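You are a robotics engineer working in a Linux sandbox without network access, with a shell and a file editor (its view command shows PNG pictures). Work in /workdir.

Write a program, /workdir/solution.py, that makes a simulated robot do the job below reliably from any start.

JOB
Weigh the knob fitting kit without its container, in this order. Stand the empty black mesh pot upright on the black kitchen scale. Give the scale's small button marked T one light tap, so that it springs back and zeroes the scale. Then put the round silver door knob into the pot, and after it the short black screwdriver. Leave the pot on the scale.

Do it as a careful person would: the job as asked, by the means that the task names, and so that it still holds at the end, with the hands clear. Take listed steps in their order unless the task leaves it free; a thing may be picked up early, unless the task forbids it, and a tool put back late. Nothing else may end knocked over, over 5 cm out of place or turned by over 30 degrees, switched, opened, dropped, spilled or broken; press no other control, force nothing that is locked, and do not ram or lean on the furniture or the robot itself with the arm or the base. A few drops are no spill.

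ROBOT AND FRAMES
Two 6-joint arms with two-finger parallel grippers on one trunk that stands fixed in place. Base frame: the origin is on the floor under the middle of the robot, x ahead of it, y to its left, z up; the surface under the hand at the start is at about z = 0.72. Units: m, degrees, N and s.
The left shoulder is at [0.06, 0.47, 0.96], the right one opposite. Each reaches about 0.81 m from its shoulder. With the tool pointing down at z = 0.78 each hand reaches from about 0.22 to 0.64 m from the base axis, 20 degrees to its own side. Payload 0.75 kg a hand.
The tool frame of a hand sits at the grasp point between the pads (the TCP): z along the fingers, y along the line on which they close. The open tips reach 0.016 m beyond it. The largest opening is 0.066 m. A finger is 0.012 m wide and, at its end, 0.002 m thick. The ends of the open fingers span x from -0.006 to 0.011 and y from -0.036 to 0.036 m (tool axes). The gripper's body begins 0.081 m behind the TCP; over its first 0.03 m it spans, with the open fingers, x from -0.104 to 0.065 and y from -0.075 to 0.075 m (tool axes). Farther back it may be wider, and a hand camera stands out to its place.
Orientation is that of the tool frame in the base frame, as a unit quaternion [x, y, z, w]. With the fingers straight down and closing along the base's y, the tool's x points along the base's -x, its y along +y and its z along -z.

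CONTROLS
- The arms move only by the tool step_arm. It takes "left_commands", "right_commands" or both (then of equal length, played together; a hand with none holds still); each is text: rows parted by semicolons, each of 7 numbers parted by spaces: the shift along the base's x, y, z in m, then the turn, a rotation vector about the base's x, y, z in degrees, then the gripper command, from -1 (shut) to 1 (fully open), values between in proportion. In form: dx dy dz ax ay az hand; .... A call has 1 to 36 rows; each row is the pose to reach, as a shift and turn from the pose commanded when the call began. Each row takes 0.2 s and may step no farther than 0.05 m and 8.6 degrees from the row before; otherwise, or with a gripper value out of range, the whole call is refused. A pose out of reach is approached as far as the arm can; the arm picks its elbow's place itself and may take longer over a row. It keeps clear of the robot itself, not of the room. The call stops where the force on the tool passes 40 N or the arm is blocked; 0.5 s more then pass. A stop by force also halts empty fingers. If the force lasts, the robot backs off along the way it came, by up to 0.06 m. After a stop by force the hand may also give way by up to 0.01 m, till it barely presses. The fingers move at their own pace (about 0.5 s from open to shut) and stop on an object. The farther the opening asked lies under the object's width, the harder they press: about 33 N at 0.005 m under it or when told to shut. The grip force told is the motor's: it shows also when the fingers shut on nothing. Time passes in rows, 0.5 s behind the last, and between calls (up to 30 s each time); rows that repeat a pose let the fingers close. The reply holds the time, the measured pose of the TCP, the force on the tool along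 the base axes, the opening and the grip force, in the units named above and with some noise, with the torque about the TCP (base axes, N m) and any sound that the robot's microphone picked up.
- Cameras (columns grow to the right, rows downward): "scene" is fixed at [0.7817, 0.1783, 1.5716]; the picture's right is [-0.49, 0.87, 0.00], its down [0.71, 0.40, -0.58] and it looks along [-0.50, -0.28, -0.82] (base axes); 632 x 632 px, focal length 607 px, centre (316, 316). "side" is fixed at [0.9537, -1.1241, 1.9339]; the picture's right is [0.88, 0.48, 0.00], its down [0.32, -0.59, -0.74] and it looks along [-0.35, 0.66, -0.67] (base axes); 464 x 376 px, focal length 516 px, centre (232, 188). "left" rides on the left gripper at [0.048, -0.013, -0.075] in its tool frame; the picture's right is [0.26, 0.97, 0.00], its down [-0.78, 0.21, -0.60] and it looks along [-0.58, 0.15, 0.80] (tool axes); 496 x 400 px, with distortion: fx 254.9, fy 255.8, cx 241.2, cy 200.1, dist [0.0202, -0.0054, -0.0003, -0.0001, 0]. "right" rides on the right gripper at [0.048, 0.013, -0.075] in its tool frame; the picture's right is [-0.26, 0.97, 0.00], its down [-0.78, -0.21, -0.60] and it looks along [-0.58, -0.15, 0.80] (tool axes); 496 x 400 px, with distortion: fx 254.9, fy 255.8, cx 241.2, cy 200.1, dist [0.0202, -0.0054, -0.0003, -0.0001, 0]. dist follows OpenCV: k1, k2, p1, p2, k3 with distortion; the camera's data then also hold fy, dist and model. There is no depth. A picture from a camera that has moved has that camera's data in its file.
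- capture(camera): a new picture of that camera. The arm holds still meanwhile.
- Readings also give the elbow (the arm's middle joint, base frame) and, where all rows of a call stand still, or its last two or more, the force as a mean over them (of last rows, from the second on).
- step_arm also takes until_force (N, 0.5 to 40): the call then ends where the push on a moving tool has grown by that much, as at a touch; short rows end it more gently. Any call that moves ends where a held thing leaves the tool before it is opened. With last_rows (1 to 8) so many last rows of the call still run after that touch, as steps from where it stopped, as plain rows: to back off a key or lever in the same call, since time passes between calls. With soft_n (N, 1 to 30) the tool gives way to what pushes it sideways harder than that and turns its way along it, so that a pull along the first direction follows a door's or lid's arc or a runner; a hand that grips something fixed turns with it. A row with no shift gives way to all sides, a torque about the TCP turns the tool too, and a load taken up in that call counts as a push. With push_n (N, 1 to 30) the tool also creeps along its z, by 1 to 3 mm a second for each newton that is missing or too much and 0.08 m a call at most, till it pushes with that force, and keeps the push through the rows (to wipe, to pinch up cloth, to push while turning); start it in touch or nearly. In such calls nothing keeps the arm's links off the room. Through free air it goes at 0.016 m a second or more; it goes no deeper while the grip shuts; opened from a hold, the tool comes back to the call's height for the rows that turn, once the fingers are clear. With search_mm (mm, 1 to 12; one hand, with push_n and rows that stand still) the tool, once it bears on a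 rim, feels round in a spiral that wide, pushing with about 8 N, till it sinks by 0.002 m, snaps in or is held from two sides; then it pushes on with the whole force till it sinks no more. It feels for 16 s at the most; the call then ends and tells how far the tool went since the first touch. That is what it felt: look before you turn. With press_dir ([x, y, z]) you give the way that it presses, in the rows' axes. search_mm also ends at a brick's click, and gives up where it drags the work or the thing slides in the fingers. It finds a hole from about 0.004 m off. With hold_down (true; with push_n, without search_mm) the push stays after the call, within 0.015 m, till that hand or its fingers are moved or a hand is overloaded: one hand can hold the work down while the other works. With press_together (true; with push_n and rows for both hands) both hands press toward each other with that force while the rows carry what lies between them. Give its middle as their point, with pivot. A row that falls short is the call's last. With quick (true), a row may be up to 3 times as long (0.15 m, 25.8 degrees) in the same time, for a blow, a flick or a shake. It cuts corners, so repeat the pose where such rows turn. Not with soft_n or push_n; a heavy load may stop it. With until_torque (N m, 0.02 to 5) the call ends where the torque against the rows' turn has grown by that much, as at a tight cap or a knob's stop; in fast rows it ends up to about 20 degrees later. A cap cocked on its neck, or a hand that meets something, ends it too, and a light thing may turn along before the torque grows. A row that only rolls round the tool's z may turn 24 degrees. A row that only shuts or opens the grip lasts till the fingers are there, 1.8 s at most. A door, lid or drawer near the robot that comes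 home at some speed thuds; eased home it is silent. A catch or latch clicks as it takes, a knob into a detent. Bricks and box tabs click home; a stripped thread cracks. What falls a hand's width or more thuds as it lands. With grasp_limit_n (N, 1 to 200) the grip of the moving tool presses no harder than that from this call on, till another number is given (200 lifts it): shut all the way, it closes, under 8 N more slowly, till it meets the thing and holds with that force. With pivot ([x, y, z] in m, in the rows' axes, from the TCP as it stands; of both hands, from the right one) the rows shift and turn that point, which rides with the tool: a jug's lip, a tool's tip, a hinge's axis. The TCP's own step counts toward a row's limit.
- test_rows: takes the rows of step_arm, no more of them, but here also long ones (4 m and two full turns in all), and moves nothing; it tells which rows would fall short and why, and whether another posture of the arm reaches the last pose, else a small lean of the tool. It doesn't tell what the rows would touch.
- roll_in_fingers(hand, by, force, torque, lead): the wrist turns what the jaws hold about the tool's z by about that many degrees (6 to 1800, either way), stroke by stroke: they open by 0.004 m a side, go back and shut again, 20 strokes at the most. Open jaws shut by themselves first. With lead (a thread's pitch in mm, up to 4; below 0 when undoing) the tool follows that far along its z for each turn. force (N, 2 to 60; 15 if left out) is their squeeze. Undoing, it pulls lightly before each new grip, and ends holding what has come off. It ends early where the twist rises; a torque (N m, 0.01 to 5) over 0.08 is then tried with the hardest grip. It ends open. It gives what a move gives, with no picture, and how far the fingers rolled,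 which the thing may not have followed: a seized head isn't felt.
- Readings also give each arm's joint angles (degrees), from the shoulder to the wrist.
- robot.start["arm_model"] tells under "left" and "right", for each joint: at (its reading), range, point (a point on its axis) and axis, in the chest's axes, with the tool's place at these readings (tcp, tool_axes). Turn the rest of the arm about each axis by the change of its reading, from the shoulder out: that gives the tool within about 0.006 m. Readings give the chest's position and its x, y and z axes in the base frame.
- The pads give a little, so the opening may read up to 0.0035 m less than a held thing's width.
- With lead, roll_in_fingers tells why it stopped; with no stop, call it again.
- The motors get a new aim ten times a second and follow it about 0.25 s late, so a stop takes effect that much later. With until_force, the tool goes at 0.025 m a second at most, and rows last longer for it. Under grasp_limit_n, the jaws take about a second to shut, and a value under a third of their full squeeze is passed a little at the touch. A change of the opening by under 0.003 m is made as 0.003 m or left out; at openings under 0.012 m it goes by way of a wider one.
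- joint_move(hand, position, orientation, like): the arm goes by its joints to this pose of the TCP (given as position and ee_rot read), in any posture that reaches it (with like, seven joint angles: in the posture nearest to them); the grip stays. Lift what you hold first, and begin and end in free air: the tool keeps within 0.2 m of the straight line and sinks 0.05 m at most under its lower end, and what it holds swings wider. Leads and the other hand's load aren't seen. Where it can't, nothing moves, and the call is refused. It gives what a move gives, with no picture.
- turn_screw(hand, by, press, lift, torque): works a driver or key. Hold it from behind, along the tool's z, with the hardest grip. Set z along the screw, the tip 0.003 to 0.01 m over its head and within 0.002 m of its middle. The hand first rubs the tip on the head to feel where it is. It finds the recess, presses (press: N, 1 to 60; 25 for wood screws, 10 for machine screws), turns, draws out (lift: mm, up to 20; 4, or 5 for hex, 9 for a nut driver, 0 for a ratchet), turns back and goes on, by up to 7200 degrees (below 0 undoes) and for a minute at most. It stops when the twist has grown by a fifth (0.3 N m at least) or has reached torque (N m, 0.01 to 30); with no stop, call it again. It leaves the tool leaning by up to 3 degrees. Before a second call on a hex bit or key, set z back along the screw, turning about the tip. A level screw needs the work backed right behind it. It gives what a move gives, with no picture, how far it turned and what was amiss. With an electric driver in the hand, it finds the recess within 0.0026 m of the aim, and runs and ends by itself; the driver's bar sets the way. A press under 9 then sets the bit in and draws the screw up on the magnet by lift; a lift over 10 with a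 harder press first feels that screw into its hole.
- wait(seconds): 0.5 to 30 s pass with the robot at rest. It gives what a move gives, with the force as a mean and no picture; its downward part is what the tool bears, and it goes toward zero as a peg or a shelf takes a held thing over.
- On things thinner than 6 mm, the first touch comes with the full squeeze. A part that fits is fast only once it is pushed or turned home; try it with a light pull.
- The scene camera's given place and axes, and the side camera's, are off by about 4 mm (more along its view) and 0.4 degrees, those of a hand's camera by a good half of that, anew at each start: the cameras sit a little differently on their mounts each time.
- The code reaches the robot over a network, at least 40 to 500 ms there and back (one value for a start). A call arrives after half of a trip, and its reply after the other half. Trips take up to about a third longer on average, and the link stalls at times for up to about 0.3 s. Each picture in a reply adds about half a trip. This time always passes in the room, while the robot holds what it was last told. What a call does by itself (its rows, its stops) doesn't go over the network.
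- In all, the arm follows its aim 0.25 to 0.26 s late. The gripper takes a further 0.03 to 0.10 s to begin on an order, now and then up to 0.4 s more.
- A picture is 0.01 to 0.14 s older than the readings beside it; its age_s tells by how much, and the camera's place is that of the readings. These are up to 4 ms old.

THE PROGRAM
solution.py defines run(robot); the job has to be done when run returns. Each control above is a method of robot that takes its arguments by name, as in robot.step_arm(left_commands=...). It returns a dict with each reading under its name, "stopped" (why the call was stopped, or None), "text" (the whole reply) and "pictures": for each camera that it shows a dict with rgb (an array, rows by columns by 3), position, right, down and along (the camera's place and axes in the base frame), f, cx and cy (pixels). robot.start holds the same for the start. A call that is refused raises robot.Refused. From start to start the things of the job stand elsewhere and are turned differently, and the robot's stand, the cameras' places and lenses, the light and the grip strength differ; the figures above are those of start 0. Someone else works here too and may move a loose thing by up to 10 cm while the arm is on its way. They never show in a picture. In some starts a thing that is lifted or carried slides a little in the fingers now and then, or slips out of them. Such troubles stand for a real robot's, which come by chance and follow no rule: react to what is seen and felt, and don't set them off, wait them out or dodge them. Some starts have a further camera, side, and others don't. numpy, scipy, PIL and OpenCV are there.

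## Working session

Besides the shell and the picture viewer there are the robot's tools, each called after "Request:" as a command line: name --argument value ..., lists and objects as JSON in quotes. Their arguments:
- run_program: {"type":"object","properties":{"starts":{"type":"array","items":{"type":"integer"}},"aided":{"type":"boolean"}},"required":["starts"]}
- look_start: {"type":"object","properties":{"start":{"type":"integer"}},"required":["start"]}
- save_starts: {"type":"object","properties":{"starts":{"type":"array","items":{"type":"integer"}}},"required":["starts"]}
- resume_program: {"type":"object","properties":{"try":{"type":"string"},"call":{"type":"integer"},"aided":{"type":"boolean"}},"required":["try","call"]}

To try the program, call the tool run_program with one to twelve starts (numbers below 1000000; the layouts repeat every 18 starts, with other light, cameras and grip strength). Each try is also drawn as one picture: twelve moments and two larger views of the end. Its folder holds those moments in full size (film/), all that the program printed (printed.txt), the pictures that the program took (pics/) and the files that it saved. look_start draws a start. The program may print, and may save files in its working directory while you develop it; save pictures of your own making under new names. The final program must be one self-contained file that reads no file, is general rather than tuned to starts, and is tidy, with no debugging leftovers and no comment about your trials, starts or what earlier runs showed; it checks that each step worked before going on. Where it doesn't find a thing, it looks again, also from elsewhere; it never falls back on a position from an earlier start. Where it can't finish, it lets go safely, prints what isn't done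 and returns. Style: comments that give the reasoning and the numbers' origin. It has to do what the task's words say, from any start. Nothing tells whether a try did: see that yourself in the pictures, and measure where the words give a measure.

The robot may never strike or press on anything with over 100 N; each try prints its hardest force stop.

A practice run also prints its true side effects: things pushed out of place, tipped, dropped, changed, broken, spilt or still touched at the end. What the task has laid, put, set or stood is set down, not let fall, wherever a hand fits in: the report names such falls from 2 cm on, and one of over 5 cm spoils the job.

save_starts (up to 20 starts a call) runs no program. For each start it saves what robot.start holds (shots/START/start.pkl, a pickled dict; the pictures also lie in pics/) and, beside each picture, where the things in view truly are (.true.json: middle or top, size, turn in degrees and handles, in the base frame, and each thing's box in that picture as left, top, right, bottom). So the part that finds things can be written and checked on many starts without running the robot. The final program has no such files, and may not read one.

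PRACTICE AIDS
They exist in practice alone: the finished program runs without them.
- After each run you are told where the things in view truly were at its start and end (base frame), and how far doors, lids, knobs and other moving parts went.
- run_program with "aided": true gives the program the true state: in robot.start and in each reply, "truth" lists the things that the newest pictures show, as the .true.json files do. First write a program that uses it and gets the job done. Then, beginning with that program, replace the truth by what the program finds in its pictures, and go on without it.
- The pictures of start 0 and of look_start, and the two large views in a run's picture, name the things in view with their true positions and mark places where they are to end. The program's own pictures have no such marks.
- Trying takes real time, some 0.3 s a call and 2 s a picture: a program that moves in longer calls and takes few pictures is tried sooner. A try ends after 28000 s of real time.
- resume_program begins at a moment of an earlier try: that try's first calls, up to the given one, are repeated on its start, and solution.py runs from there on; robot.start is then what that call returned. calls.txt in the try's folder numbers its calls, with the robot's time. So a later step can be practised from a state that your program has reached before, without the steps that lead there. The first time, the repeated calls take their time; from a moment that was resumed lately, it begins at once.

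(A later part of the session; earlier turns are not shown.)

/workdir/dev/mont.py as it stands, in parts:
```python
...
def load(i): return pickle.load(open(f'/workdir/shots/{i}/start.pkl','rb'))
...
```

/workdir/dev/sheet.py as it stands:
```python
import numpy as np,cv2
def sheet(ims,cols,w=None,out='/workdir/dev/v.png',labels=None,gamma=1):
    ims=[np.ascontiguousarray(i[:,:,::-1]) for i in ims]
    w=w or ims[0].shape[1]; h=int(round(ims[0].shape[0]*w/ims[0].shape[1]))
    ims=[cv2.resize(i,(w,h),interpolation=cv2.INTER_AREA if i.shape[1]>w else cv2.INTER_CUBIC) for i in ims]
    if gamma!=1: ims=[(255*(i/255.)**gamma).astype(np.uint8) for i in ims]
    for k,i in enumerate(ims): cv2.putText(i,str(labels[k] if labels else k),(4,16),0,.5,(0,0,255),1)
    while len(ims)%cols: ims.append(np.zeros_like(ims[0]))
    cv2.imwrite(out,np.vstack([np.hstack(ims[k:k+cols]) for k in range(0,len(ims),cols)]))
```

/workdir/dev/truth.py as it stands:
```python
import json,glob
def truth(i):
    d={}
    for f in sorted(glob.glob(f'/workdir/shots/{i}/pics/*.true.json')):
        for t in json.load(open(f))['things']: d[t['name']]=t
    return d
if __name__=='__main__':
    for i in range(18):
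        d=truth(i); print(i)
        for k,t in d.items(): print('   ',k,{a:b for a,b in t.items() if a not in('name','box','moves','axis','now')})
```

```bash
cd /workdir && cat src/h_job.py
```

```text
# ---------------------------------------------------------------- the job

# Corners of the part of the bench that the arms can reach.
AREA = (0.22, -0.6), (0.72, 0.6)
# On the way, hand and load pass 3 cm over the highest thing, which is the pot on the scale.
CLEAR = BENCH + SCALE_HEIGHT + POT_HEIGHT + 0.03
# A hand waits to its own side, out of the other's way and out of the fixed cameras' view of
# the bench. It leans so that its camera shows the middle of the bench past the fingers.
PARK = {"left": (np.array([0.38, 0.37, 0.965]), hand_axes(*np.radians([-75, 45]))),
        "right": (np.array([0.38, -0.40, 0.965]), hand_axes(*np.radians([75, 40])))}
TRIES = 6


def best_places(views, thing, least):
    """The three likeliest places of a thing on the bench in these views."""
    sightings = [sighting for view in views for sighting in search(view, thing, *AREA) if sighting.score > least
                 and (thing is SCALE or not over_scale(view.scale, sighting.place[:3]))]
    places = []
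    for sighting in sorted(sightings, key=lambda sighting: -sighting.score):
        # The fixed cameras differ by up to 2 cm on where a thing is.
        if all(np.linalg.norm(sighting.place[:3] - place[:3]) > 0.025 for place in places):
            places.append(sighting.place)
    return places[:3]


def follow_thing(grasp, old, new):
    """The grasp, shifted and turned as the thing is from its old place to its new one."""
    turn = Rotation.from_rotvec(np.cross(old[3:], new[3:]) * UP).as_matrix()
    return grasp._replace(tips=new[:3] + turn @ (grasp.tips - old[:3]), axes=turn @ grasp.axes)


class Job:
    def __init__(self, robot):
        self.robot = robot
        self.arms = {side: Arm(robot, side) for side in SHOULDER}
        self.fixed_cameras = [name for name in robot.start["pictures"] if name not in SHOULDER]
        self.scale = None     # where the scale was last seen
        self.pot = None       # where the pot was last seen on it
        self.display = None   # what the scale showed after the last step
        self.checker = self.arms["right"]   # the arm that reads it
        self.alarm = None     # where the waiting hand last missed the pot or the scale
        self.taps = 0

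    # ------------------------------------------------------------ moving

    def free_arm(self, point):
        """The nearer of the arms that hold nothing."""
        return min((arm for arm in self.arms.values() if not arm.load),
                   key=lambda arm: np.linalg.norm(point[:3] - SHOULDER[arm.side]))

    def other(self, arm):
        return self.arms["left" if arm.side == "right" else "right"]

    def travel(self, arm, tips, axes, within=0.01):
        """Go up, over everything and down to a pose; the other arm makes way first."""
        self.park(self.other(arm))
        self.go_over(arm, tips, axes)
        arm.settle(within)

    def go_over(self, arm, tips, axes):
        points, floor = hand_points(arm.opening), CLEAR
        if arm.load:
            points = np.concatenate([points, solid_points(arm.load.thing, arm.load.held)])
            if arm.load.thing is POT:
                # The pot is carried low, so that it comes to no harm if it slips.
                floor = BENCH + 0.045

        def raised(tips, axes):
            height = max(tips[2], floor - (points @ axes[2]).min())
            return pulled_in(arm.side, np.array([*tips[:2], height]), axes, SPARE), axes

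        first, last = raised(*arm.goal), raised(tips, axes)
        arm.follow(arm.route(arm.goal, first) + [raised(*pose) for pose in arm.route(first, last)]
                   + arm.route(last, (tips, axes)))

    def park(self, arm):
        if arm.command is None:
            arm.regain(CLEAR + 0.07)
        if not np.array_equal(arm.goal[0], PARK[arm.side][0]):
            arm.opening = 0.0 if arm.load else MAX_OPENING
            self.go_over(arm, *PARK[arm.side])

    # ------------------------------------------------------------ looking

    def look(self, camera):
        picture, arm = self.robot.capture(camera=camera)["pictures"][camera], self.arms.get(camera)
        view = HandView(picture, camera, arm.width, arm.offsets, arm.mount) if arm else View(picture)
        view.scale = self.scale
        return view

    def view_of(self, arm, point, axes, distance):
        """Take an empty hand's camera to where it shows the point from that distance."""
        arm.opening = MAX_OPENING
        self.travel(arm, camera_pose(arm.side, point, axes, distance), axes)
        return self.look(arm.side)

    def leads(self, thing):
        """Places where a thing may be: first what the fixed cameras show, then what the hands' do."""
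        if thing is POT and self.pot is not None:
            yield self.pot
        for arm in self.arms.values():
            self.park(arm)
        # Small things fill few pixels of the fixed cameras, so fainter signs are followed up too.
        yield from best_places([self.look(name) for name in self.fixed_cameras], thing, 0.65 * thing.proof)
        for y in (0.25, 0.05, 0.42, -0.05, -0.25, -0.42):
            point = np.array([0.47, y, BENCH])
            view = self.view_of(self.free_arm(point), point, hand_axes(0.0, -0.1), 0.33)
            yield from best_places([view], thing, thing.proof)

    def calibrate(self):
        """Find the scale, and learn from its looks where each hand truly is for given readings."""
        for scale in self.leads(SCALE):
            matches = []
            for arm in self.arms.values():
                found = self.study_scale(arm, scale)
                if len(found) < 2:
                    break
                matches += found
            else:
                offsets, scale, misfit = fit_offsets(matches, scale, {side: arm.mount for side, arm in self.arms.items()})
                # A true fit leaves about 0.3 pixels.
                if misfit < 1.0:
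                    for arm in self.arms.values():
                        arm.offsets = offsets[arm.side]
                    self.scale = scale
                    return
        raise Setback("the scale is nowhere to be seen")

    def study_scale(self, arm, scale):
        """Fit the camera's mount, and match the scale in two views with the wrist bent differently."""
        self.park(arm)
        arm.grip(MAX_OPENING)
        views, matches = [self.look(arm.side)], []
        heading = bearing(arm.side, scale[:3])
        distance = np.linalg.norm(scale[:2] - SHOULDER[arm.side][:2])
        # How far short of the scale the fingertips are, their height over the bench, the lean and the turn.
        for back, height, lean, turn in ((0.11, 0.205, 0, 0), (0.15, 0.155, 25, 0),
                                         (0.10, 0.22, 10, 25), (0.10, 0.22, 10, -25)):
            axes = hand_axes(heading + np.radians(turn), np.radians(lean))
            tips = np.array([*scale[:2], BENCH + height]) - max(back, distance - 0.56) * level(heading)
            self.travel(arm, pulled_in(arm.side, tips, axes, SPARE), axes)
            views.append(self.look(arm.side))
            if len(views) > 2:
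                arm.mount, support = fit_mount(views)
                matches = [match_scale(view.place(arm.offsets, arm.mount), scale) for view in views[1:]]
                matches = [match for match in matches if match and support > 0.5]
                if len(matches) >= 2:
                    break
        return matches

    def inspect(self):
        """Return what the scale shows; note where it stands, and where the pot stands on it, if it does."""
        arm, display = self.other(self.checker) if self.checker.load else self.checker, None
        for turn, lean in np.radians([(0, 10), (25, 20), (-25, 20)]):
            middle = on_scale(self.scale, np.array([-0.035, 0.0, 0.035]))
            view = self.view_of(arm, middle, hand_axes(bearing(arm.side, middle) + turn, lean), 0.28)
            scale = sight(view, SCALE, self.scale, 0.01, height=0.003)
            if scale is None:
                scale = next(iter(best_places([view], SCALE, SCALE.proof)), None)
            if scale is None:
                continue
            self.scale = view.scale = scale
            self.pot = sight(view, POT, upright(scale[:3]), SCALE_HALF[0])
            reading = read_display(view, scale)
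            display = display if reading is None else reading
            if display is not None and self.pot is not None:
                break
        if display is None:
            raise Setback("the scale can't be read")
        return display

    def pot_on_pan(self):
        return self.pot is not None and (np.abs((self.pot[:3] - on_scale(self.scale, PAN)) @ scale_frame(self.scale))
                                         < PAN_HALF - POT_RADIUS + 0.003).all()

    def undisturbed(self, arm, within=0.012):
        """Whether the scale, and the pot if it is on it, are still in place: someone may move them at any time.

        The working hand's camera is too near or hidden by its load, so the waiting hand looks.
        """
        place = self.scale if self.pot is None else self.pot
        # If it raised an alarm before and a close look found nothing moved, its view is of no use.
        if self.alarm is not None and np.linalg.norm(self.alarm - place) < 0.005:
            return True
        view, (tips, axes) = self.look(self.other(arm).side), arm.pose()
        view.hide_fingers(tcp_for(tips, axes), axes, arm.width)
        if arm.load:
            view.hide(solid_points(arm.load.thing, from_hand(arm.load.held, tips, axes)))
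        # From this far the camera errs by up to 2 cm, but alike for the scale and the pot.
        view.scale = sight(view, SCALE, self.scale, 0.02)
        seen = view.scale is not None and np.linalg.norm(view.scale[:3] - self.scale[:3]) < 0.025
        if seen and self.pot is not None:
            expected = upright(self.pot[:3] + view.scale[:3] - self.scale[:3])
            pot = sight(view, POT, expected, 0.006, share=0.25)
            seen = pot is not None and np.linalg.norm(pot - expected) < within
        self.alarm = None if seen else place
        return seen

    # ------------------------------------------------------------ taking

    def spot(self):
        """Where the pot is to stand: in the pan's middle, or as near it as the left arm can fill it well."""
        middle = on_scale(self.scale, PAN)
        toward = (SHOULDER["left"] - middle) * [1, 1, 0]
        return middle + np.clip(np.linalg.norm(toward) - 0.63, 0.0, 0.025) * unit(toward)

    def close_in(self, thing, place):
        """Follow a lead until the open hand hovers over the thing: (arm, grasp, place), or None."""
        for _ in range(5):
            arm = self.free_arm((place[:3] + self.spot()) / 2 if thing is POT else place)
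            ground = self.scale[2] if over_scale(self.scale, place[:3]) else BENCH
            place = np.array([*place[:2], ground + thing.height, *place[3:]])
            middle = np.array([*place[:2], ground + (POT_HEIGHT / 2 if thing is POT else thing.blob[1])])
            view = self.view_of(arm, middle, hand_axes(bearing(arm.side, middle), 0.1), 0.26)
            seen = sight(view, thing, place, 0.02, share=0.7)
            if seen is None:
                # It may have been moved; what shows at a picture's edge is first looked at squarely.
                place = next(iter(best_places([view], thing, thing.proof)), None)
                if place is None:
                    return None
                continue
            place = seen
            grasp = plan_pinch(arm.side, place, self.spot()) if thing is POT else plan_grasp(arm.side, thing, place, self.pot)
            arm.opening = grasp.opening
            self.travel(arm, grasp.tips + HOVER * UP, grasp.axes, 0.004)
            seen = sight(self.look(arm.side), thing, place, 0.01, height=0.003)
            if seen is not None:
                return arm, follow_thing(grasp, place, seen), seen
        return None

    def take(self, thing):
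        """Find a thing and lift it, unless a hand holds it already; returns that arm."""
        for arm in self.arms.values():
            if arm.load and arm.load.thing is thing:
                return arm
        found = next(filter(None, (self.close_in(thing, place) for place in self.leads(thing))), None)
        if found is None:
            raise Setback(f"the {thing.name} is nowhere to be seen")
        arm, grasp, place = found
        arm.follow([(grasp.tips + HOVER * UP, grasp.axes)])
        if not arm.lower(grasp.tips):
            raise Setback(f"the fingers met something over the {thing.name}")
        arm.settle(0.0025)
        arm.grip(0.0)
        # The pads give by up to 3.5 mm.
        if not max(grasp.width - 0.006, 0.001) < arm.width < grasp.width + 0.005:
            arm.grip(grasp.opening)
            arm.lift(HOVER)
            raise Setback(f"the fingers missed the {thing.name}")
        arm.load = Load(thing, in_hand(place, grasp.tips, grasp.axes), grasp)
        arm.lift(0.02)
        arm.check_load()
        return arm

    # ------------------------------------------------------------ the steps and their checks

    def stand_pot(self):
        arm = self.take(POT)
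        self.pot = None
        _, tips, axes = plan_stand(arm.side, arm.load.held, self.spot())
        self.travel(arm, tips + 0.03 * UP, axes, 0.004)
        if not self.undisturbed(arm):
            raise Setback("the scale has been moved")
        arm.check_load()
        # The goal lies 3 mm low, so that the pot touches down even if the hand ends high.
        arm.lower(tips - 0.003 * UP)
        arm.let_go(arm.load.grasp.opening)
        arm.lift(HOVER)

    def pot_stands(self):
        self.display = self.inspect()
        return self.pot_on_pan() and not shows_zero(self.display)

    def weigh(self):
        """What the scale shows with the pot on its pan. If that has been moved off it, it is stood back."""
        display = self.inspect()
        if not self.pot_on_pan():
            self.stand_pot()
            self.alarm, display = None, self.inspect()
        if not self.pot_on_pan():
            raise Setback("the pot isn't on the scale's pan")
        return display

    def tap(self):
        """Give the button one short dip of the shut fingers."""
        button = on_scale(self.scale, BUTTON)
        arm = self.free_arm(button)
        # The other hand will fill the pot, so it is the one that has to know best where that stands.
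        self.checker = self.other(arm)
        tips, axes = plan_tap(arm.side, button, self.pot)
        arm.opening = 0.0
        over = pulled_in(arm.side, tips + POT_HEIGHT * UP, axes)
        self.travel(arm, over, axes, 0.004)
        ready = arm.lower(tips + 0.009 * UP) and self.undisturbed(arm)
        if ready:
            arm.settle(0.0015)
            # The arm gives 1 mm for 2 N, so 3.5 mm beyond the button's travel are a push of about 7 N.
            depth = BUTTON_TRAVEL + 0.0035 + 0.001 * self.taps
            self.taps += 1
            arm.follow([(tips + height * UP, axes) for height in (0.005, 0.001, -depth / 2, -depth, -depth, 0.006, 0.02)])
        arm.follow(arm.route(arm.goal, (over, axes)))
        if not ready:
            raise Setback("the pot has been moved")

    def zeroed(self):
        self.display = self.weigh()
        return shows_zero(self.display)

    def put_in(self, thing):
        arm = self.checker = self.take(thing)
        drop = plan_drop(arm.side, thing, arm.load.held, arm.width, self.pot)
        if drop is None:
            raise Setback(f"the {thing.name} can't be got into the pot")
        _, tips, axes = drop
        # The load's lowest end enters through the middle of the rim, from 2 cm over it.
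        load = solid_points(thing, from_hand(arm.load.held, tips, axes))
        lowest = load[load[:, 2] < load[:, 2].min() + 0.006]
        entry = tips + self.pot[:3] + (POT_HEIGHT + 0.02) * UP - [*lowest[:, :2].mean(axis=0), lowest[:, 2].min()]
        entry = pulled_in(arm.side, entry, axes)
        self.travel(arm, entry, axes, 0.004)
        if not self.undisturbed(arm):
            raise Setback("the pot has been moved")
        arm.check_load()
        # A touch more than 25 mm under the rim is on the pot's floor or on what lies there.
        # The fingers then hide the rim, so the pot's place shows less exactly.
        inside = (arm.lower(tips) or arm.goal[0][2] < entry[2] - 0.045) and self.undisturbed(arm, 0.03)
        if inside:
            arm.let_go(arm.width + RELEASE)
        arm.follow(arm.route(arm.goal, (entry, axes)))
        if not inside:
            raise Setback(f"the {thing.name} didn't get into the pot")

    def weight_added(self):
        before, self.display = self.display, self.weigh()
        return not any(arm.load for arm in self.arms.values()) and not same_reading(before, self.display)

    def finish(self):
        """Put back what a hand still holds, and take both hands clear."""
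        for arm in self.arms.values():
            if arm.load:
                grasp = arm.load.grasp
                self.travel(arm, grasp.tips + HOVER * UP, grasp.axes)
                arm.lower(grasp.tips)
                arm.let_go(grasp.opening)
                arm.lift(HOVER)
            self.park(arm)

    def attempt(self, act, check=None):
        """Act until the check holds; tells what kept it from holding, or None."""
        self.alarm = None
        for again in range(TRIES):
            try:
                for arm in self.arms.values():
                    if arm.command is None:
                        arm.regain(CLEAR + 0.07)
                    if arm.width < 0.001:
                        arm.load = None
                # An act that was cut short may have done its work all the same.
                if again and check and check():
                    return None
                act()
                if check is None or check():
                    return None
                raise Setback("the scale doesn't show it")
            except (Setback, self.robot.Refused) as setback:
                trouble = str(setback)
        return trouble


def run(robot):
    job = Job(robot)
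    steps = [("finding the scale", job.calibrate, None),
             ("standing the pot on the scale", job.stand_pot, job.pot_stands),
             ("zeroing the scale", job.tap, job.zeroed),
             ("putting the knob in", lambda: job.put_in(KNOB), job.weight_added),
             ("putting the screwdriver in", lambda: job.put_in(DRIVER), job.weight_added)]
    for number, (_, act, check) in enumerate(steps):
        trouble = job.attempt(act, check)
        if trouble:
            print(f"Not done: {', '.join(step[0] for step in steps[number:])} ({trouble}).")
            break
    trouble = job.attempt(job.finish)
    if trouble:
        print(f"Not done: taking the hands clear ({trouble}).")
```

```bash
cd /workdir && cat dev/q.py dev/lg.py dev/tail.py dev/base.py; ls runs/018_start31 | head -20; python3 dev/q.py runs/018_start31 3 400 0 1 2 3 4 5
```

```text
import sys,pickle; sys.path.insert(0,'/workdir/dev')
from sheet import sheet
L=pickle.load(open(sys.argv[1]+'/log.pkl','rb')); ids=[int(a) for a in sys.argv[4:]]
sheet([L[i]['pic']['rgb'] for i in ids],int(sys.argv[2]),int(sys.argv[3]),labels=[f"{i} {L[i]['tag']}" for i in ids],gamma=.8)
exec(open('/workdir/dev/base.py').read())
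N={'pot':'pen pot','knob':'spare door knob','screwdriver':'stubby screwdriver','scale':'kitchen scale'}
def mkview(e): return HandView(e['pic'],e['cam'],e['w'],e['off'],e['mount']) if e['cam'] in SHOULDER else View(e['pic'])
def shift(e): return e['places']['scale'][:3]-np.r_[e['truth']['kitchen scale']['centre'][:2],.738]
def tplace(e,th):
    t=e['truth'][N[th.name]]; c=np.array(t['centre'])+(shift(e) if e['cam'] in SHOULDER else 0)
    if th.name=='screwdriver': a=level(np.radians(t['yaw'])); return np.r_[c-.022*a,DRIVER.axis(np.radians(t['yaw']))]
    if th.name=='scale': return np.r_[c[:2],.738,level(np.radians(t['yaw']+90))]
    return np.r_[c-UP*t['size'][2]/2,UP]
def entries(pat,cond):
    for d in sorted(sum([glob.glob('/workdir/runs/'+p) for p in pat.split()],[])):
        try: L=pickle.load(open(d+'/log.pkl','rb'))
        except Exception: continue
        for i,e in enumerate(L):
            if cond(e): e['id']=d.split('/')[-1].replace('_start','s')+':%d'%i; yield e
def crop(v,p,size,im=None,z=2):
    im=draw(v,np.zeros((0,3)),z=z) if im is None else im
    return cv2.getRectSubPix(im,(size,size),tuple(map(float,v.project(p)*z)))


# ======== practice-only logger ========
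import pickle as _pk, inspect as _in, time as _tm
np.set_printoptions(precision=1, suppress=True, linewidth=200)
_NAMES={'pot':'pen pot','knob':'spare door knob','screwdriver':'stubby screwdriver','scale':'kitchen scale'}
_run=run
def run(robot):
    LOG=[]; out=open('o.txt','w'); st=dict(t=0,n=0,truth={t['name']:t for t in robot.start.get('truth',[])},job=None)
    def P(*a): print('%3d %5.1f'%(st['n'],st['t']),*a,file=out,flush=True)
    def who(): return '<'.join(f.function for f in _in.stack(0)[2:12] if f.function in Job.__dict__ and f.function not in('go_over','view_of','look','attempt'))
    class Proxy:
        start=robot.start; Refused=robot.Refused
        def __getattr__(s,name):
            def call(**k):
                st['n']+=1
                try: r=getattr(robot,name)(**k)
                except robot.Refused as e: P('REFUSED',name,e); raise
                st['t']=r.get('time_s',st['t'])
                if name=='capture':
                    for t in r.get('truth',[]): st['truth'][t['name']]=t
                    c=k['camera']; j=st['job']; A=j.arms.get(c); pic=dict(r['pictures'][c])
                    LOG.append(dict(tag=who(),cam=c,pic=pic,truth=dict(st['truth']),n=st['n'],w=A and A.width,off=A and A.offsets,mount=A and A.mount,pose=A and A.pose(),
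                        places=dict(scale=j.scale,pot=j.pot),load=A and A.load and (A.load.thing.name,A.load.held),
                        loads={s:(B.load.thing.name,B.load.held,B.pose()) for s,B in j.arms.items() if B.load}))
                    P('pic',len(LOG)-1,c,who())
                else:
                    if r.get('stopped'): P('STOPPED',who(),r['stopped'])
                    if r.get('heard'): P('SOUND',who(),r.get('heard'))
                return r
            return call
    def true_place(thing):
        t=st['truth'].get(_NAMES[thing.name])
        if not t: return None
        c=np.array(t['centre'])
        if thing is DRIVER: return np.r_[c-.022*level(np.radians(t['yaw'])),DRIVER.axis(np.radians(t['yaw']))]
        if thing is SCALE: return np.r_[c[:2],.738,level(np.radians(t['yaw']+90))]
        return np.r_[c-UP*t['size'][2]/2,UP]
    def err(thing,p):
        q=true_place(thing)
        if q is None or p is None: return None if p is None else (p[:3]*1e3).round()
        d=st.get('d',0)
        return '%s a%.0f tilt%s'%((p[:3]-q[:3]-d)*1e3,np.degrees(np.arccos(min(1,p[3:]@q[3:]))),st['truth'][_NAMES[thing.name]].get('tilt'))
    g=globals()
    def wrap(name,fmt,owner=None):
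        f=getattr(owner,name) if owner else g[name]
        def w(*a,**k):
            t0=_tm.process_time(); r=f(*a,**k); s=fmt(r,*a,**k)
            if s is not None: P('   ',name,s,'(%.1fs)'%(_tm.process_time()-t0) if _tm.process_time()-t0>.5 else '')
            return r
        setattr(owner,name,w) if owner else g.__setitem__(name,w)
    top=lambda: [f.function for f in _in.stack(0)[3:6]]
    RS=[]
    wrap('refine',lambda r,*a,**k: RS.append(r))
    def sg(r,v,th,*a,**k):
        b=max(RS[-2:],key=lambda s:s.score); return '%s%s s%.2f v%.2f %s [%s]'%('NONE ' if r is None else '',th.name,b.score,b.in_view,err(th,b.place),who().split('<')[0])
    wrap('sight',sg)
    wrap('search',lambda r,v,th,*a,**k: th.name+' '+' | '.join('s%.2f %s'%(s.score,err(th,s.place)) for s in r[:3]))
    wrap('fit_mount',lambda r,*a: '%s %.2f'%(r[0]*1e3,r[1]))
    wrap('match_scale',lambda r,*a: None if r else 'FAILED')
    wrap('fit_offsets',lambda r,*a: st.update(d=r[1][:3]-true_place(SCALE)[:3]) if true_place(SCALE) is not None else None)
    wrap('fit_offsets',lambda r,*a: '%s %s %s misfit %.2f'%(np.degrees(r[0]['left']),np.degrees(r[0]['right']),st.get('d',0)*1e3,r[2]))
    wrap('shows_zero',lambda r,d: '%s width %.1f'%(r,np.ptp(np.flatnonzero(d.max(axis=0)>.5))*.5))
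    wrap('same_reading',lambda r,*a: r)
    lean=lambda ax: np.degrees(np.arccos(-ax[2,2]))
    wrap('plan_drop',lambda r,side,th,held,w,pot: None if 'plan_grasp' in top() or not r else 'lean %.0f fall %.0f'%(lean(r[2]),1e3*(solid_points(th,from_hand(held,*r[1:]))[:,2].min()-pot[2]-POT_FLOOR)))
    for n in('plan_grasp','plan_pinch'): wrap(n,lambda r,*a: 'lean %.0f width %.1f'%(lean(r.axes),r.width*1e3))
    wrap('lower',lambda r,*a: None if r else 'STALL',Arm)
    wrap('follow',lambda r,A,poses,**k: '%s %d rows miss %s w%.1f %s'%(A.side[0],len(poses),A.miss()*1e3,A.width*1e3,who().split('<')[0]),Arm)
    wrap('grip',lambda r,A,o,**k: '%.1f -> %.1f miss %s'%(o*1e3,A.width*1e3,A.miss()*1e3),Arm)
    JL=[]; c0=Arm.commands_for; f0=Arm.follow
    def cf(A,poses):
        r=c0(A,poses); A._wanted=r[1]; return r
    def ff(A,poses,**k):
        q0=A.joints.copy(); cq0=inverse(A.side,*A.command); lag=A.sag.copy(); f0(A,poses,**k); j=st['job']
        JL.append(dict(side=A.side,q0=q0,c0=cq0,q=A.joints.copy(),c=inverse(A.side,*A.command),wanted=A._wanted,sag=lag,rows=len(poses),miss=A.miss(),load=A.load and A.load.thing.name,who=who(),n=st['n']))
    Arm.commands_for=cf; Arm.follow=ff
    i0=Job.__init__
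    def init(s,r): st['job']=s; i0(s,r)
    Job.__init__=init
    s0=Setback.__init__
    Setback.__init__=lambda s,m: (P('SETBACK',m),s0(s,m))[1]
    try: _run(Proxy())
    finally: _pk.dump(LOG,open('log.pkl','wb')); _pk.dump(JL,open('joints.pkl','wb'))
import sys,pickle,time; sys.path.insert(0,'/workdir/dev')
import glob
for _f in sorted(glob.glob('/workdir/src/[a-z]_*.py')): exec(compile(open(_f).read(),_f,'exec'))
from sheet import sheet
np.set_printoptions(precision=2, suppress=True, linewidth=170)
def draw(view,pts,im=None,col=(255,0,0),z=2):
    if im is None: im=cv2.resize(view.rgb,None,fx=z,fy=z,interpolation=cv2.INTER_CUBIC)
    for p in view.project(np.atleast_2d(pts)):
        if abs(p).max()<3000: cv2.circle(im,tuple(int(v) for v in np.rint((p+.5)*z-.5)),1,col,-1)
    return im
calls.txt
film
film.png
joints.pkl
log.pkl
o.txt
pics
printed.txt
solution.py
```

View /workdir/dev/v.png

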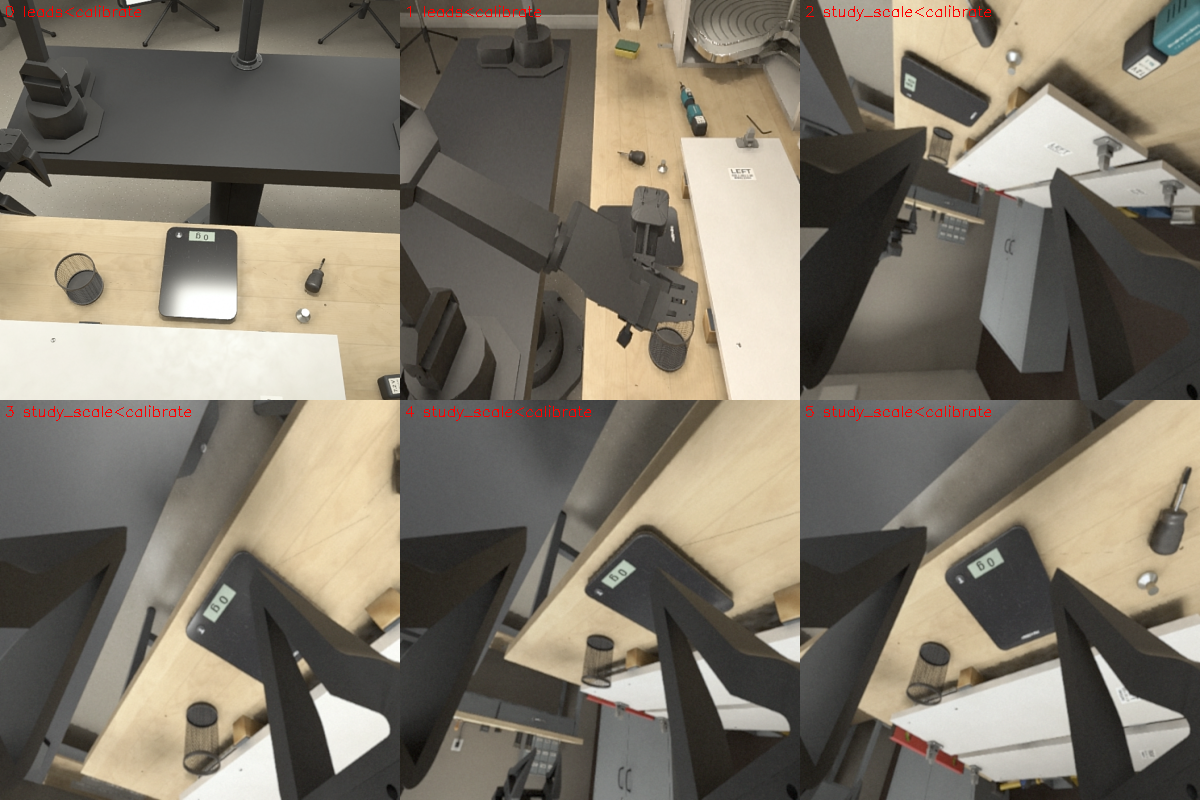

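```bash
cd /workdir && grep -v "match_scale\|fit_mount\|follow" runs/018_start31/o.txt | sed -n 20,50p | cut -c1-220; python3 dev/q.py runs/018_start31 3 400 17 18 19 20 21 22
```

```text
 37  88.0 pic 14 left study_scale<calibrate
 39  92.0 pic 15 left study_scale<calibrate
 41  97.0 pic 16 left study_scale<calibrate
 43 103.6 pic 17 left leads<calibrate
 43 103.6     search scale s0.32 [183.6 466.4  -0. ] a81 tilt0 | s0.23 [199.2 457.2  -0. ] a138 tilt0 | s0.21 [261.4 473.    0. ] a97 tilt0 (1.2s)
 45 108.2 pic 18 left leads<calibrate
 45 108.2     search scale s0.26 [ 87.3 215.9   0. ] a89 tilt0 | s0.21 [ 87.6 234.    0. ] a91 tilt0 | s0.17 [64.2 65.4  0. ] a73 tilt0 (1.4s)
 47 114.4 pic 19 left leads<calibrate
 47 114.4     search scale s0.20 [299.4 704.7  -0. ] a129 tilt0 | s0.18 [157.9 583.3  -0. ] a161 tilt0 | s0.16 [166.9 474.   -0. ] a101 tilt0 (1.1s)
 50 130.0 pic 20 right leads<calibrate
 50 130.0     search scale s0.46 [10.7 19.3  0.2] a1 tilt0 | s0.41 [39.8 18.4  0.1] a177 tilt0 | s0.35 [64.5  7.2 -0. ] a86 tilt0 (0.5s)
 52 133.9 pic 21 right leads<calibrate
 52 133.9     search scale s0.27 [  65.9 -213.8    0. ] a85 tilt0 | s0.21 [48.9  5.3 -0. ] a88 tilt0 | s0.20 [  43.6 -182.2    0. ] a5 tilt0 (0.7s)
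 54 138.2 pic 22 right leads<calibrate
 54 138.2     search scale s0.21 [  86.7 -241.8   -0. ] a21 tilt0 | s0.15 [ 114.3 -259.2   -0. ] a152 tilt0 | s0.15 [ 111.2 -186.6   -0. ] a82 tilt0 (0.7s)
 54 138.2 SETBACK the scale is nowhere to be seen
 56 145.5 pic 23 scene leads<calibrate
 57 145.5 pic 24 side leads<calibrate
 57 145.5     search scale s0.46 [-169.6    1.7    0. ] a179 tilt0 | s0.43 [-213.    90.6   -0. ] a89 tilt0 | s0.37 [-212.9  126.3   -0. ] a90 tilt0 (1.0s)
 57 145.5     search scale s0.30 [ 23.5 -31.2  -0. ] a92 tilt0 | s0.30 [332.8 743.3  -0. ] a37 tilt0 | s0.23 [368.8 736.8   0. ] a0 tilt0 (1.1s)
 58 149.4     grip 66.0 -> 65.9 miss [-0.6  0.8  0. ] 
 59 149.4 pic 25 left study_scale<calibrate
 61 155.8 pic 26 left study_scale<calibrate
 63 159.8 pic 27 left study_scale<calibrate
 65 163.8 pic 28 left study_scale<calibrate
 67 168.8 pic 29 left study_scale<calibrate
 69 176.1     grip 66.0 -> 65.9 miss [-0.4  1.   0.8] 
 70 176.1 pic 30 left study_scale<calibrate
 72 182.5 pic 31 left study_scale<calibrate
 74 186.4 pic 32 left study_scale<calibrate
 76 190.4 pic 33 left study_scale<calibrate
```

View /workdir/dev/v.png

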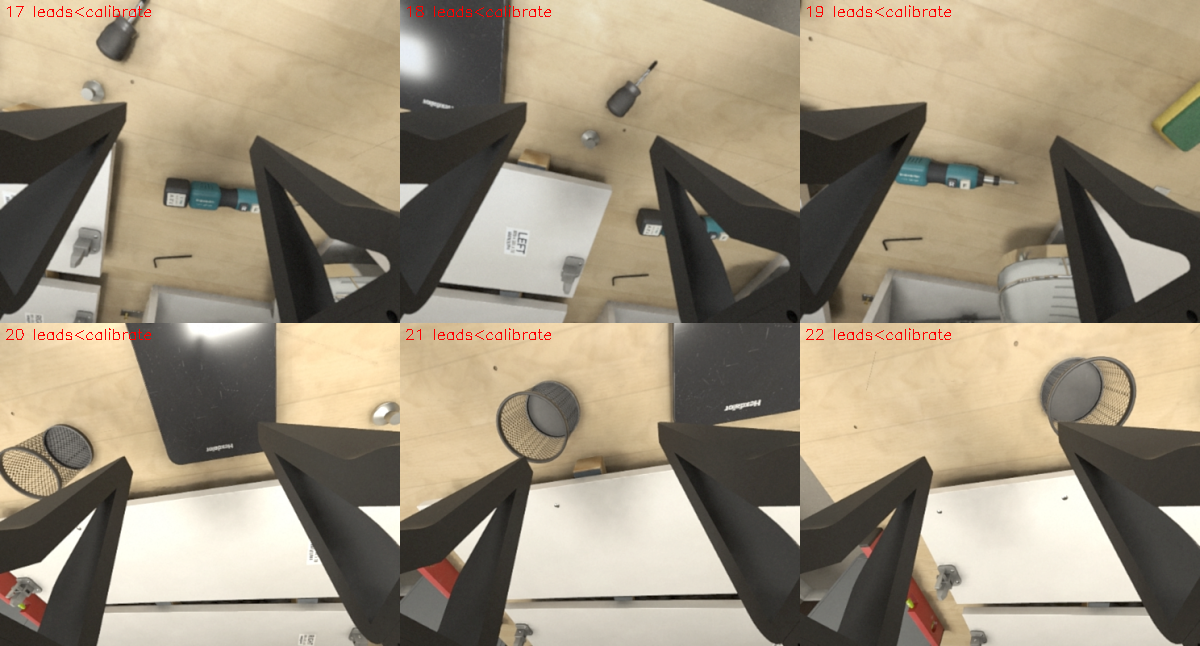

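```bash
cd /workdir && ls shots | wc -l && ls shots | sort -n | tr '\n' ' '; cat dev/a14.py; cat dev/ed.py
```

```text
18
0 1 2 3 4 5 6 7 8 9 10 11 12 13 14 15 16 17 exec(open('/workdir/dev/base.py').read())
from truth import truth; from mont import load
NAMES={'pot':'pen pot','knob':'spare door knob','screwdriver':'stubby screwdriver','scale':'kitchen scale'}
for st in map(int,sys.argv[1:]):
    S=load(st); T=truth(st); o=''; t0=time.time()
    for cam in('scene','side'):
        if cam not in S['pictures']: continue
        v=View(S['pictures'][cam]); o+=' |'
        for th in(SCALE,POT,KNOB,DRIVER):
            t=T[NAMES[th.name]]; c=np.array(t['centre']); yaw=t['yaw']+(90 if th is SCALE else 0)
            if th is DRIVER: c-=.022*level(np.radians(yaw))
            good=[0];bad=[0]
            for s in search(v,th,(.22,-.6),(.72,.6)):
                d=np.linalg.norm(s.place[:2]-c[:2])*1e3; y=(np.degrees(np.arctan2(s.place[4],s.place[3]))-yaw+180)%360-180 if th.lies else 0
                (good if d<20 and abs(y)<25 else bad).append(s.score)
            o+=' %s%s %.2f/%.2f'%('!!' if max(good)<=max(bad) else '  ',th.name[:3],max(good),max(bad))
    print(st,o,'t%.1f'%(time.time()-t0))
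import re
def sub(f,a,b):
    f='/workdir/'+f; s=open(f).read(); assert s.count(a)==1,(f,s.count(a),a); open(f,'w').write(s.replace(a,b))
def fn(f,name,new):
    """replace a def (function or method) by name"""
    f='/workdir/'+f; s=open(f).read()
    m=re.search(r'^( *)def %s\(.*?(?=\n+(?:\1|) {0,0}\S(?<=\n\1\S)|\n+\S|\Z)'%name,s,re.S|re.M) if False else None
    L=s.split('\n'); i=next(k for k,l in enumerate(L) if re.match(r' *def %s\('%name,l)); ind=len(L[i])-len(L[i].lstrip())
    j=i+1
    while j<len(L) and (not L[j].strip() or len(L[j])-len(L[j].lstrip())>ind): j+=1
    while not L[j-1].strip(): j-=1
    if new is None:
        while j<len(L) and not L[j].strip(): j+=1
        L[i:j]=[]
    else: L[i:j]=new.strip('\n').split('\n')
    open(f,'w').write('\n'.join(L))
```

Request:
save_starts --starts '[1000,1001,1002,1003,1004,1005,1006,1007,1008,1009,1010,1011,1012,1013,1014,1015,1016,1017,1018,1019]'

```text
shots/1000: start.pkl, pics/000_scene.true.json, pics/000_right.true.json, pics/000_left.true.json, pics/000_side.true.json
shots/1001: start.pkl, pics/000_scene.true.json, pics/000_right.true.json, pics/000_left.true.json, pics/000_side.true.json
shots/1002: start.pkl, pics/000_scene.true.json, pics/000_right.true.json, pics/000_left.true.json, pics/000_side.true.json
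shots/1003: start.pkl, pics/000_scene.true.json, pics/000_right.true.json, pics/000_left.true.json, pics/000_side.true.json
shots/1004: start.pkl, pics/000_scene.true.json, pics/000_right.true.json, pics/000_left.true.json, pics/000_side.true.json
shots/1005: start.pkl, pics/000_scene.true.json, pics/000_right.true.json, pics/000_left.true.json, pics/000_side.true.json
shots/1006: start.pkl, pics/000_scene.true.json, pics/000_right.true.json, pics/000_left.true.json, pics/000_side.true.json
shots/1007: start.pkl, pics/000_scene.true.json, pics/000_right.true.json, pics/000_left.true.json, pics/000_side.true.json
shots/1008: start.pkl, pics/000_scene.true.json, pics/000_right.true.json, pics/000_left.true.json, pics/000_side.true.json
shots/1009: start.pkl, pics/000_scene.true.json, pics/000_right.true.json, pics/000_left.true.json, pics/000_side.true.json
shots/1010: start.pkl, pics/000_scene.true.json, pics/000_right.true.json, pics/000_left.true.json, pics/000_side.true.json
shots/1011: start.pkl, pics/000_scene.true.json, pics/000_right.true.json, pics/000_left.true.json, pics/000_side.true.json
shots/1012: start.pkl, pics/000_scene.true.json, pics/000_right.true.json, pics/000_left.true.json, pics/000_side.true.json
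shots/1013: start.pkl, pics/000_scene.true.json, pics/000_right.true.json, pics/000_left.true.json, pics/000_side.true.json
shots/1014: start.pkl, pics/000_scene.true.json, pics/000_right.true.json, pics/000_left.true.json, pics/000_side.true.json
shots/1015: start.pkl, pics/000_scene.true.json, pics/000_right.true.json, pics/000_left.true.json, pics/000_side.true.json
shots/1016: start.pkl, pics/000_scene.true.json, pics/000_right.true.json, pics/000_left.true.json, pics/000_side.true.json
shots/1017: start.pkl, pics/000_scene.true.json, pics/000_right.true.json, pics/000_left.true.json, pics/000_side.true.json
shots/1018: start.pkl, pics/000_scene.true.json, pics/000_right.true.json, pics/000_left.true.json, pics/000_side.true.json
shots/1019: start.pkl, pics/000_scene.true.json, pics/000_right.true.json, pics/000_left.true.json, pics/000_side.true.json
```

Request:
save_starts --starts '[1020,1021,1022,1023,1024,1025,1026,1027,1028,1029,1030,1031,1032,1033,1034,1035,1036,1037,1038,31]'

```text
shots/1020: start.pkl, pics/000_scene.true.json, pics/000_right.true.json, pics/000_left.true.json, pics/000_side.true.json
shots/1021: start.pkl, pics/000_scene.true.json, pics/000_right.true.json, pics/000_left.true.json, pics/000_side.true.json
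shots/1022: start.pkl, pics/000_scene.true.json, pics/000_right.true.json, pics/000_left.true.json, pics/000_side.true.json
shots/1023: start.pkl, pics/000_scene.true.json, pics/000_right.true.json, pics/000_left.true.json, pics/000_side.true.json
shots/1024: start.pkl, pics/000_scene.true.json, pics/000_right.true.json, pics/000_left.true.json, pics/000_side.true.json
shots/1025: start.pkl, pics/000_scene.true.json, pics/000_right.true.json, pics/000_left.true.json, pics/000_side.true.json
shots/1026: start.pkl, pics/000_scene.true.json, pics/000_right.true.json, pics/000_left.true.json, pics/000_side.true.json
shots/1027: start.pkl, pics/000_scene.true.json, pics/000_right.true.json, pics/000_left.true.json, pics/000_side.true.json
shots/1028: start.pkl, pics/000_scene.true.json, pics/000_right.true.json, pics/000_left.true.json, pics/000_side.true.json
shots/1029: start.pkl, pics/000_scene.true.json, pics/000_right.true.json, pics/000_left.true.json, pics/000_side.true.json
shots/1030: start.pkl, pics/000_scene.true.json, pics/000_right.true.json, pics/000_left.true.json, pics/000_side.true.json
shots/1031: start.pkl, pics/000_scene.true.json, pics/000_right.true.json, pics/000_left.true.json, pics/000_side.true.json
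shots/1032: start.pkl, pics/000_scene.true.json, pics/000_right.true.json, pics/000_left.true.json, pics/000_side.true.json
shots/1033: start.pkl, pics/000_scene.true.json, pics/000_right.true.json, pics/000_left.true.json, pics/000_side.true.json
shots/1034: start.pkl, pics/000_scene.true.json, pics/000_right.true.json, pics/000_left.true.json, pics/000_side.true.json
shots/1035: start.pkl, pics/000_scene.true.json, pics/000_right.true.json, pics/000_left.true.json, pics/000_side.true.json
shots/1036: start.pkl, pics/000_scene.true.json, pics/000_right.true.json, pics/000_left.true.json, pics/000_side.true.json
shots/1037: start.pkl, pics/000_scene.true.json, pics/000_right.true.json, pics/000_left.true.json, pics/000_side.true.json
shots/1038: start.pkl, pics/000_scene.true.json, pics/000_right.true.json, pics/000_left.true.json, pics/000_side.true.json
shots/31: start.pkl, pics/000_scene.true.json, pics/000_right.true.json, pics/000_left.true.json, pics/000_side.true.json
```

```bash
cd /workdir && cat dev/sheet.py dev/mont.py dev/truth.py; cat > dev/a40.py <<'E'
exec(open('/workdir/dev/base.py').read())
from mont import load
ids=list(range(1000,1039))+[31]
sheet([load(s)['pictures']['scene']['rgb'] for s in ids],8,200,labels=[str(s) for s in ids],gamma=1)
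E
python3 dev/a40.py
```

```text
import numpy as np,cv2
def sheet(ims,cols,w=None,out='/workdir/dev/v.png',labels=None,gamma=1):
    ims=[np.ascontiguousarray(i[:,:,::-1]) for i in ims]
    w=w or ims[0].shape[1]; h=int(round(ims[0].shape[0]*w/ims[0].shape[1]))
    ims=[cv2.resize(i,(w,h),interpolation=cv2.INTER_AREA if i.shape[1]>w else cv2.INTER_CUBIC) for i in ims]
    if gamma!=1: ims=[(255*(i/255.)**gamma).astype(np.uint8) for i in ims]
    for k,i in enumerate(ims): cv2.putText(i,str(labels[k] if labels else k),(4,16),0,.5,(0,0,255),1)
    while len(ims)%cols: ims.append(np.zeros_like(ims[0]))
    cv2.imwrite(out,np.vstack([np.hstack(ims[k:k+cols]) for k in range(0,len(ims),cols)]))
import pickle,sys,numpy as np,cv2
def load(i): return pickle.load(open(f'/workdir/shots/{i}/start.pkl','rb'))
if __name__=='__main__':
    for k in range(3):
        ims=[]
        for i in range(k*6,k*6+6):
            s=load(i); im=s['pictures']['scene']['rgb'][:,:,::-1].copy()
            print(i,list(s['pictures']),im.shape,s['pictures']['scene']['position'],s['pictures']['scene']['f'],s['left_position'],s['right_position'])
            im=cv2.resize(im,(632,632))
            cv2.putText(im,str(i),(10,30),0,1,(0,0,255),2); ims.append(im)
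        cv2.imwrite(f'dev/m{k}.png',np.vstack([np.hstack(ims[:3]),np.hstack(ims[3:])]))
import json,glob
def truth(i):
    d={}
    for f in sorted(glob.glob(f'/workdir/shots/{i}/pics/*.true.json')):
        for t in json.load(open(f))['things']: d[t['name']]=t
    return d
if __name__=='__main__':
    for i in range(18):
        d=truth(i); print(i)
        for k,t in d.items(): print('   ',k,{a:b for a,b in t.items() if a not in('name','box','moves','axis','now')})
```

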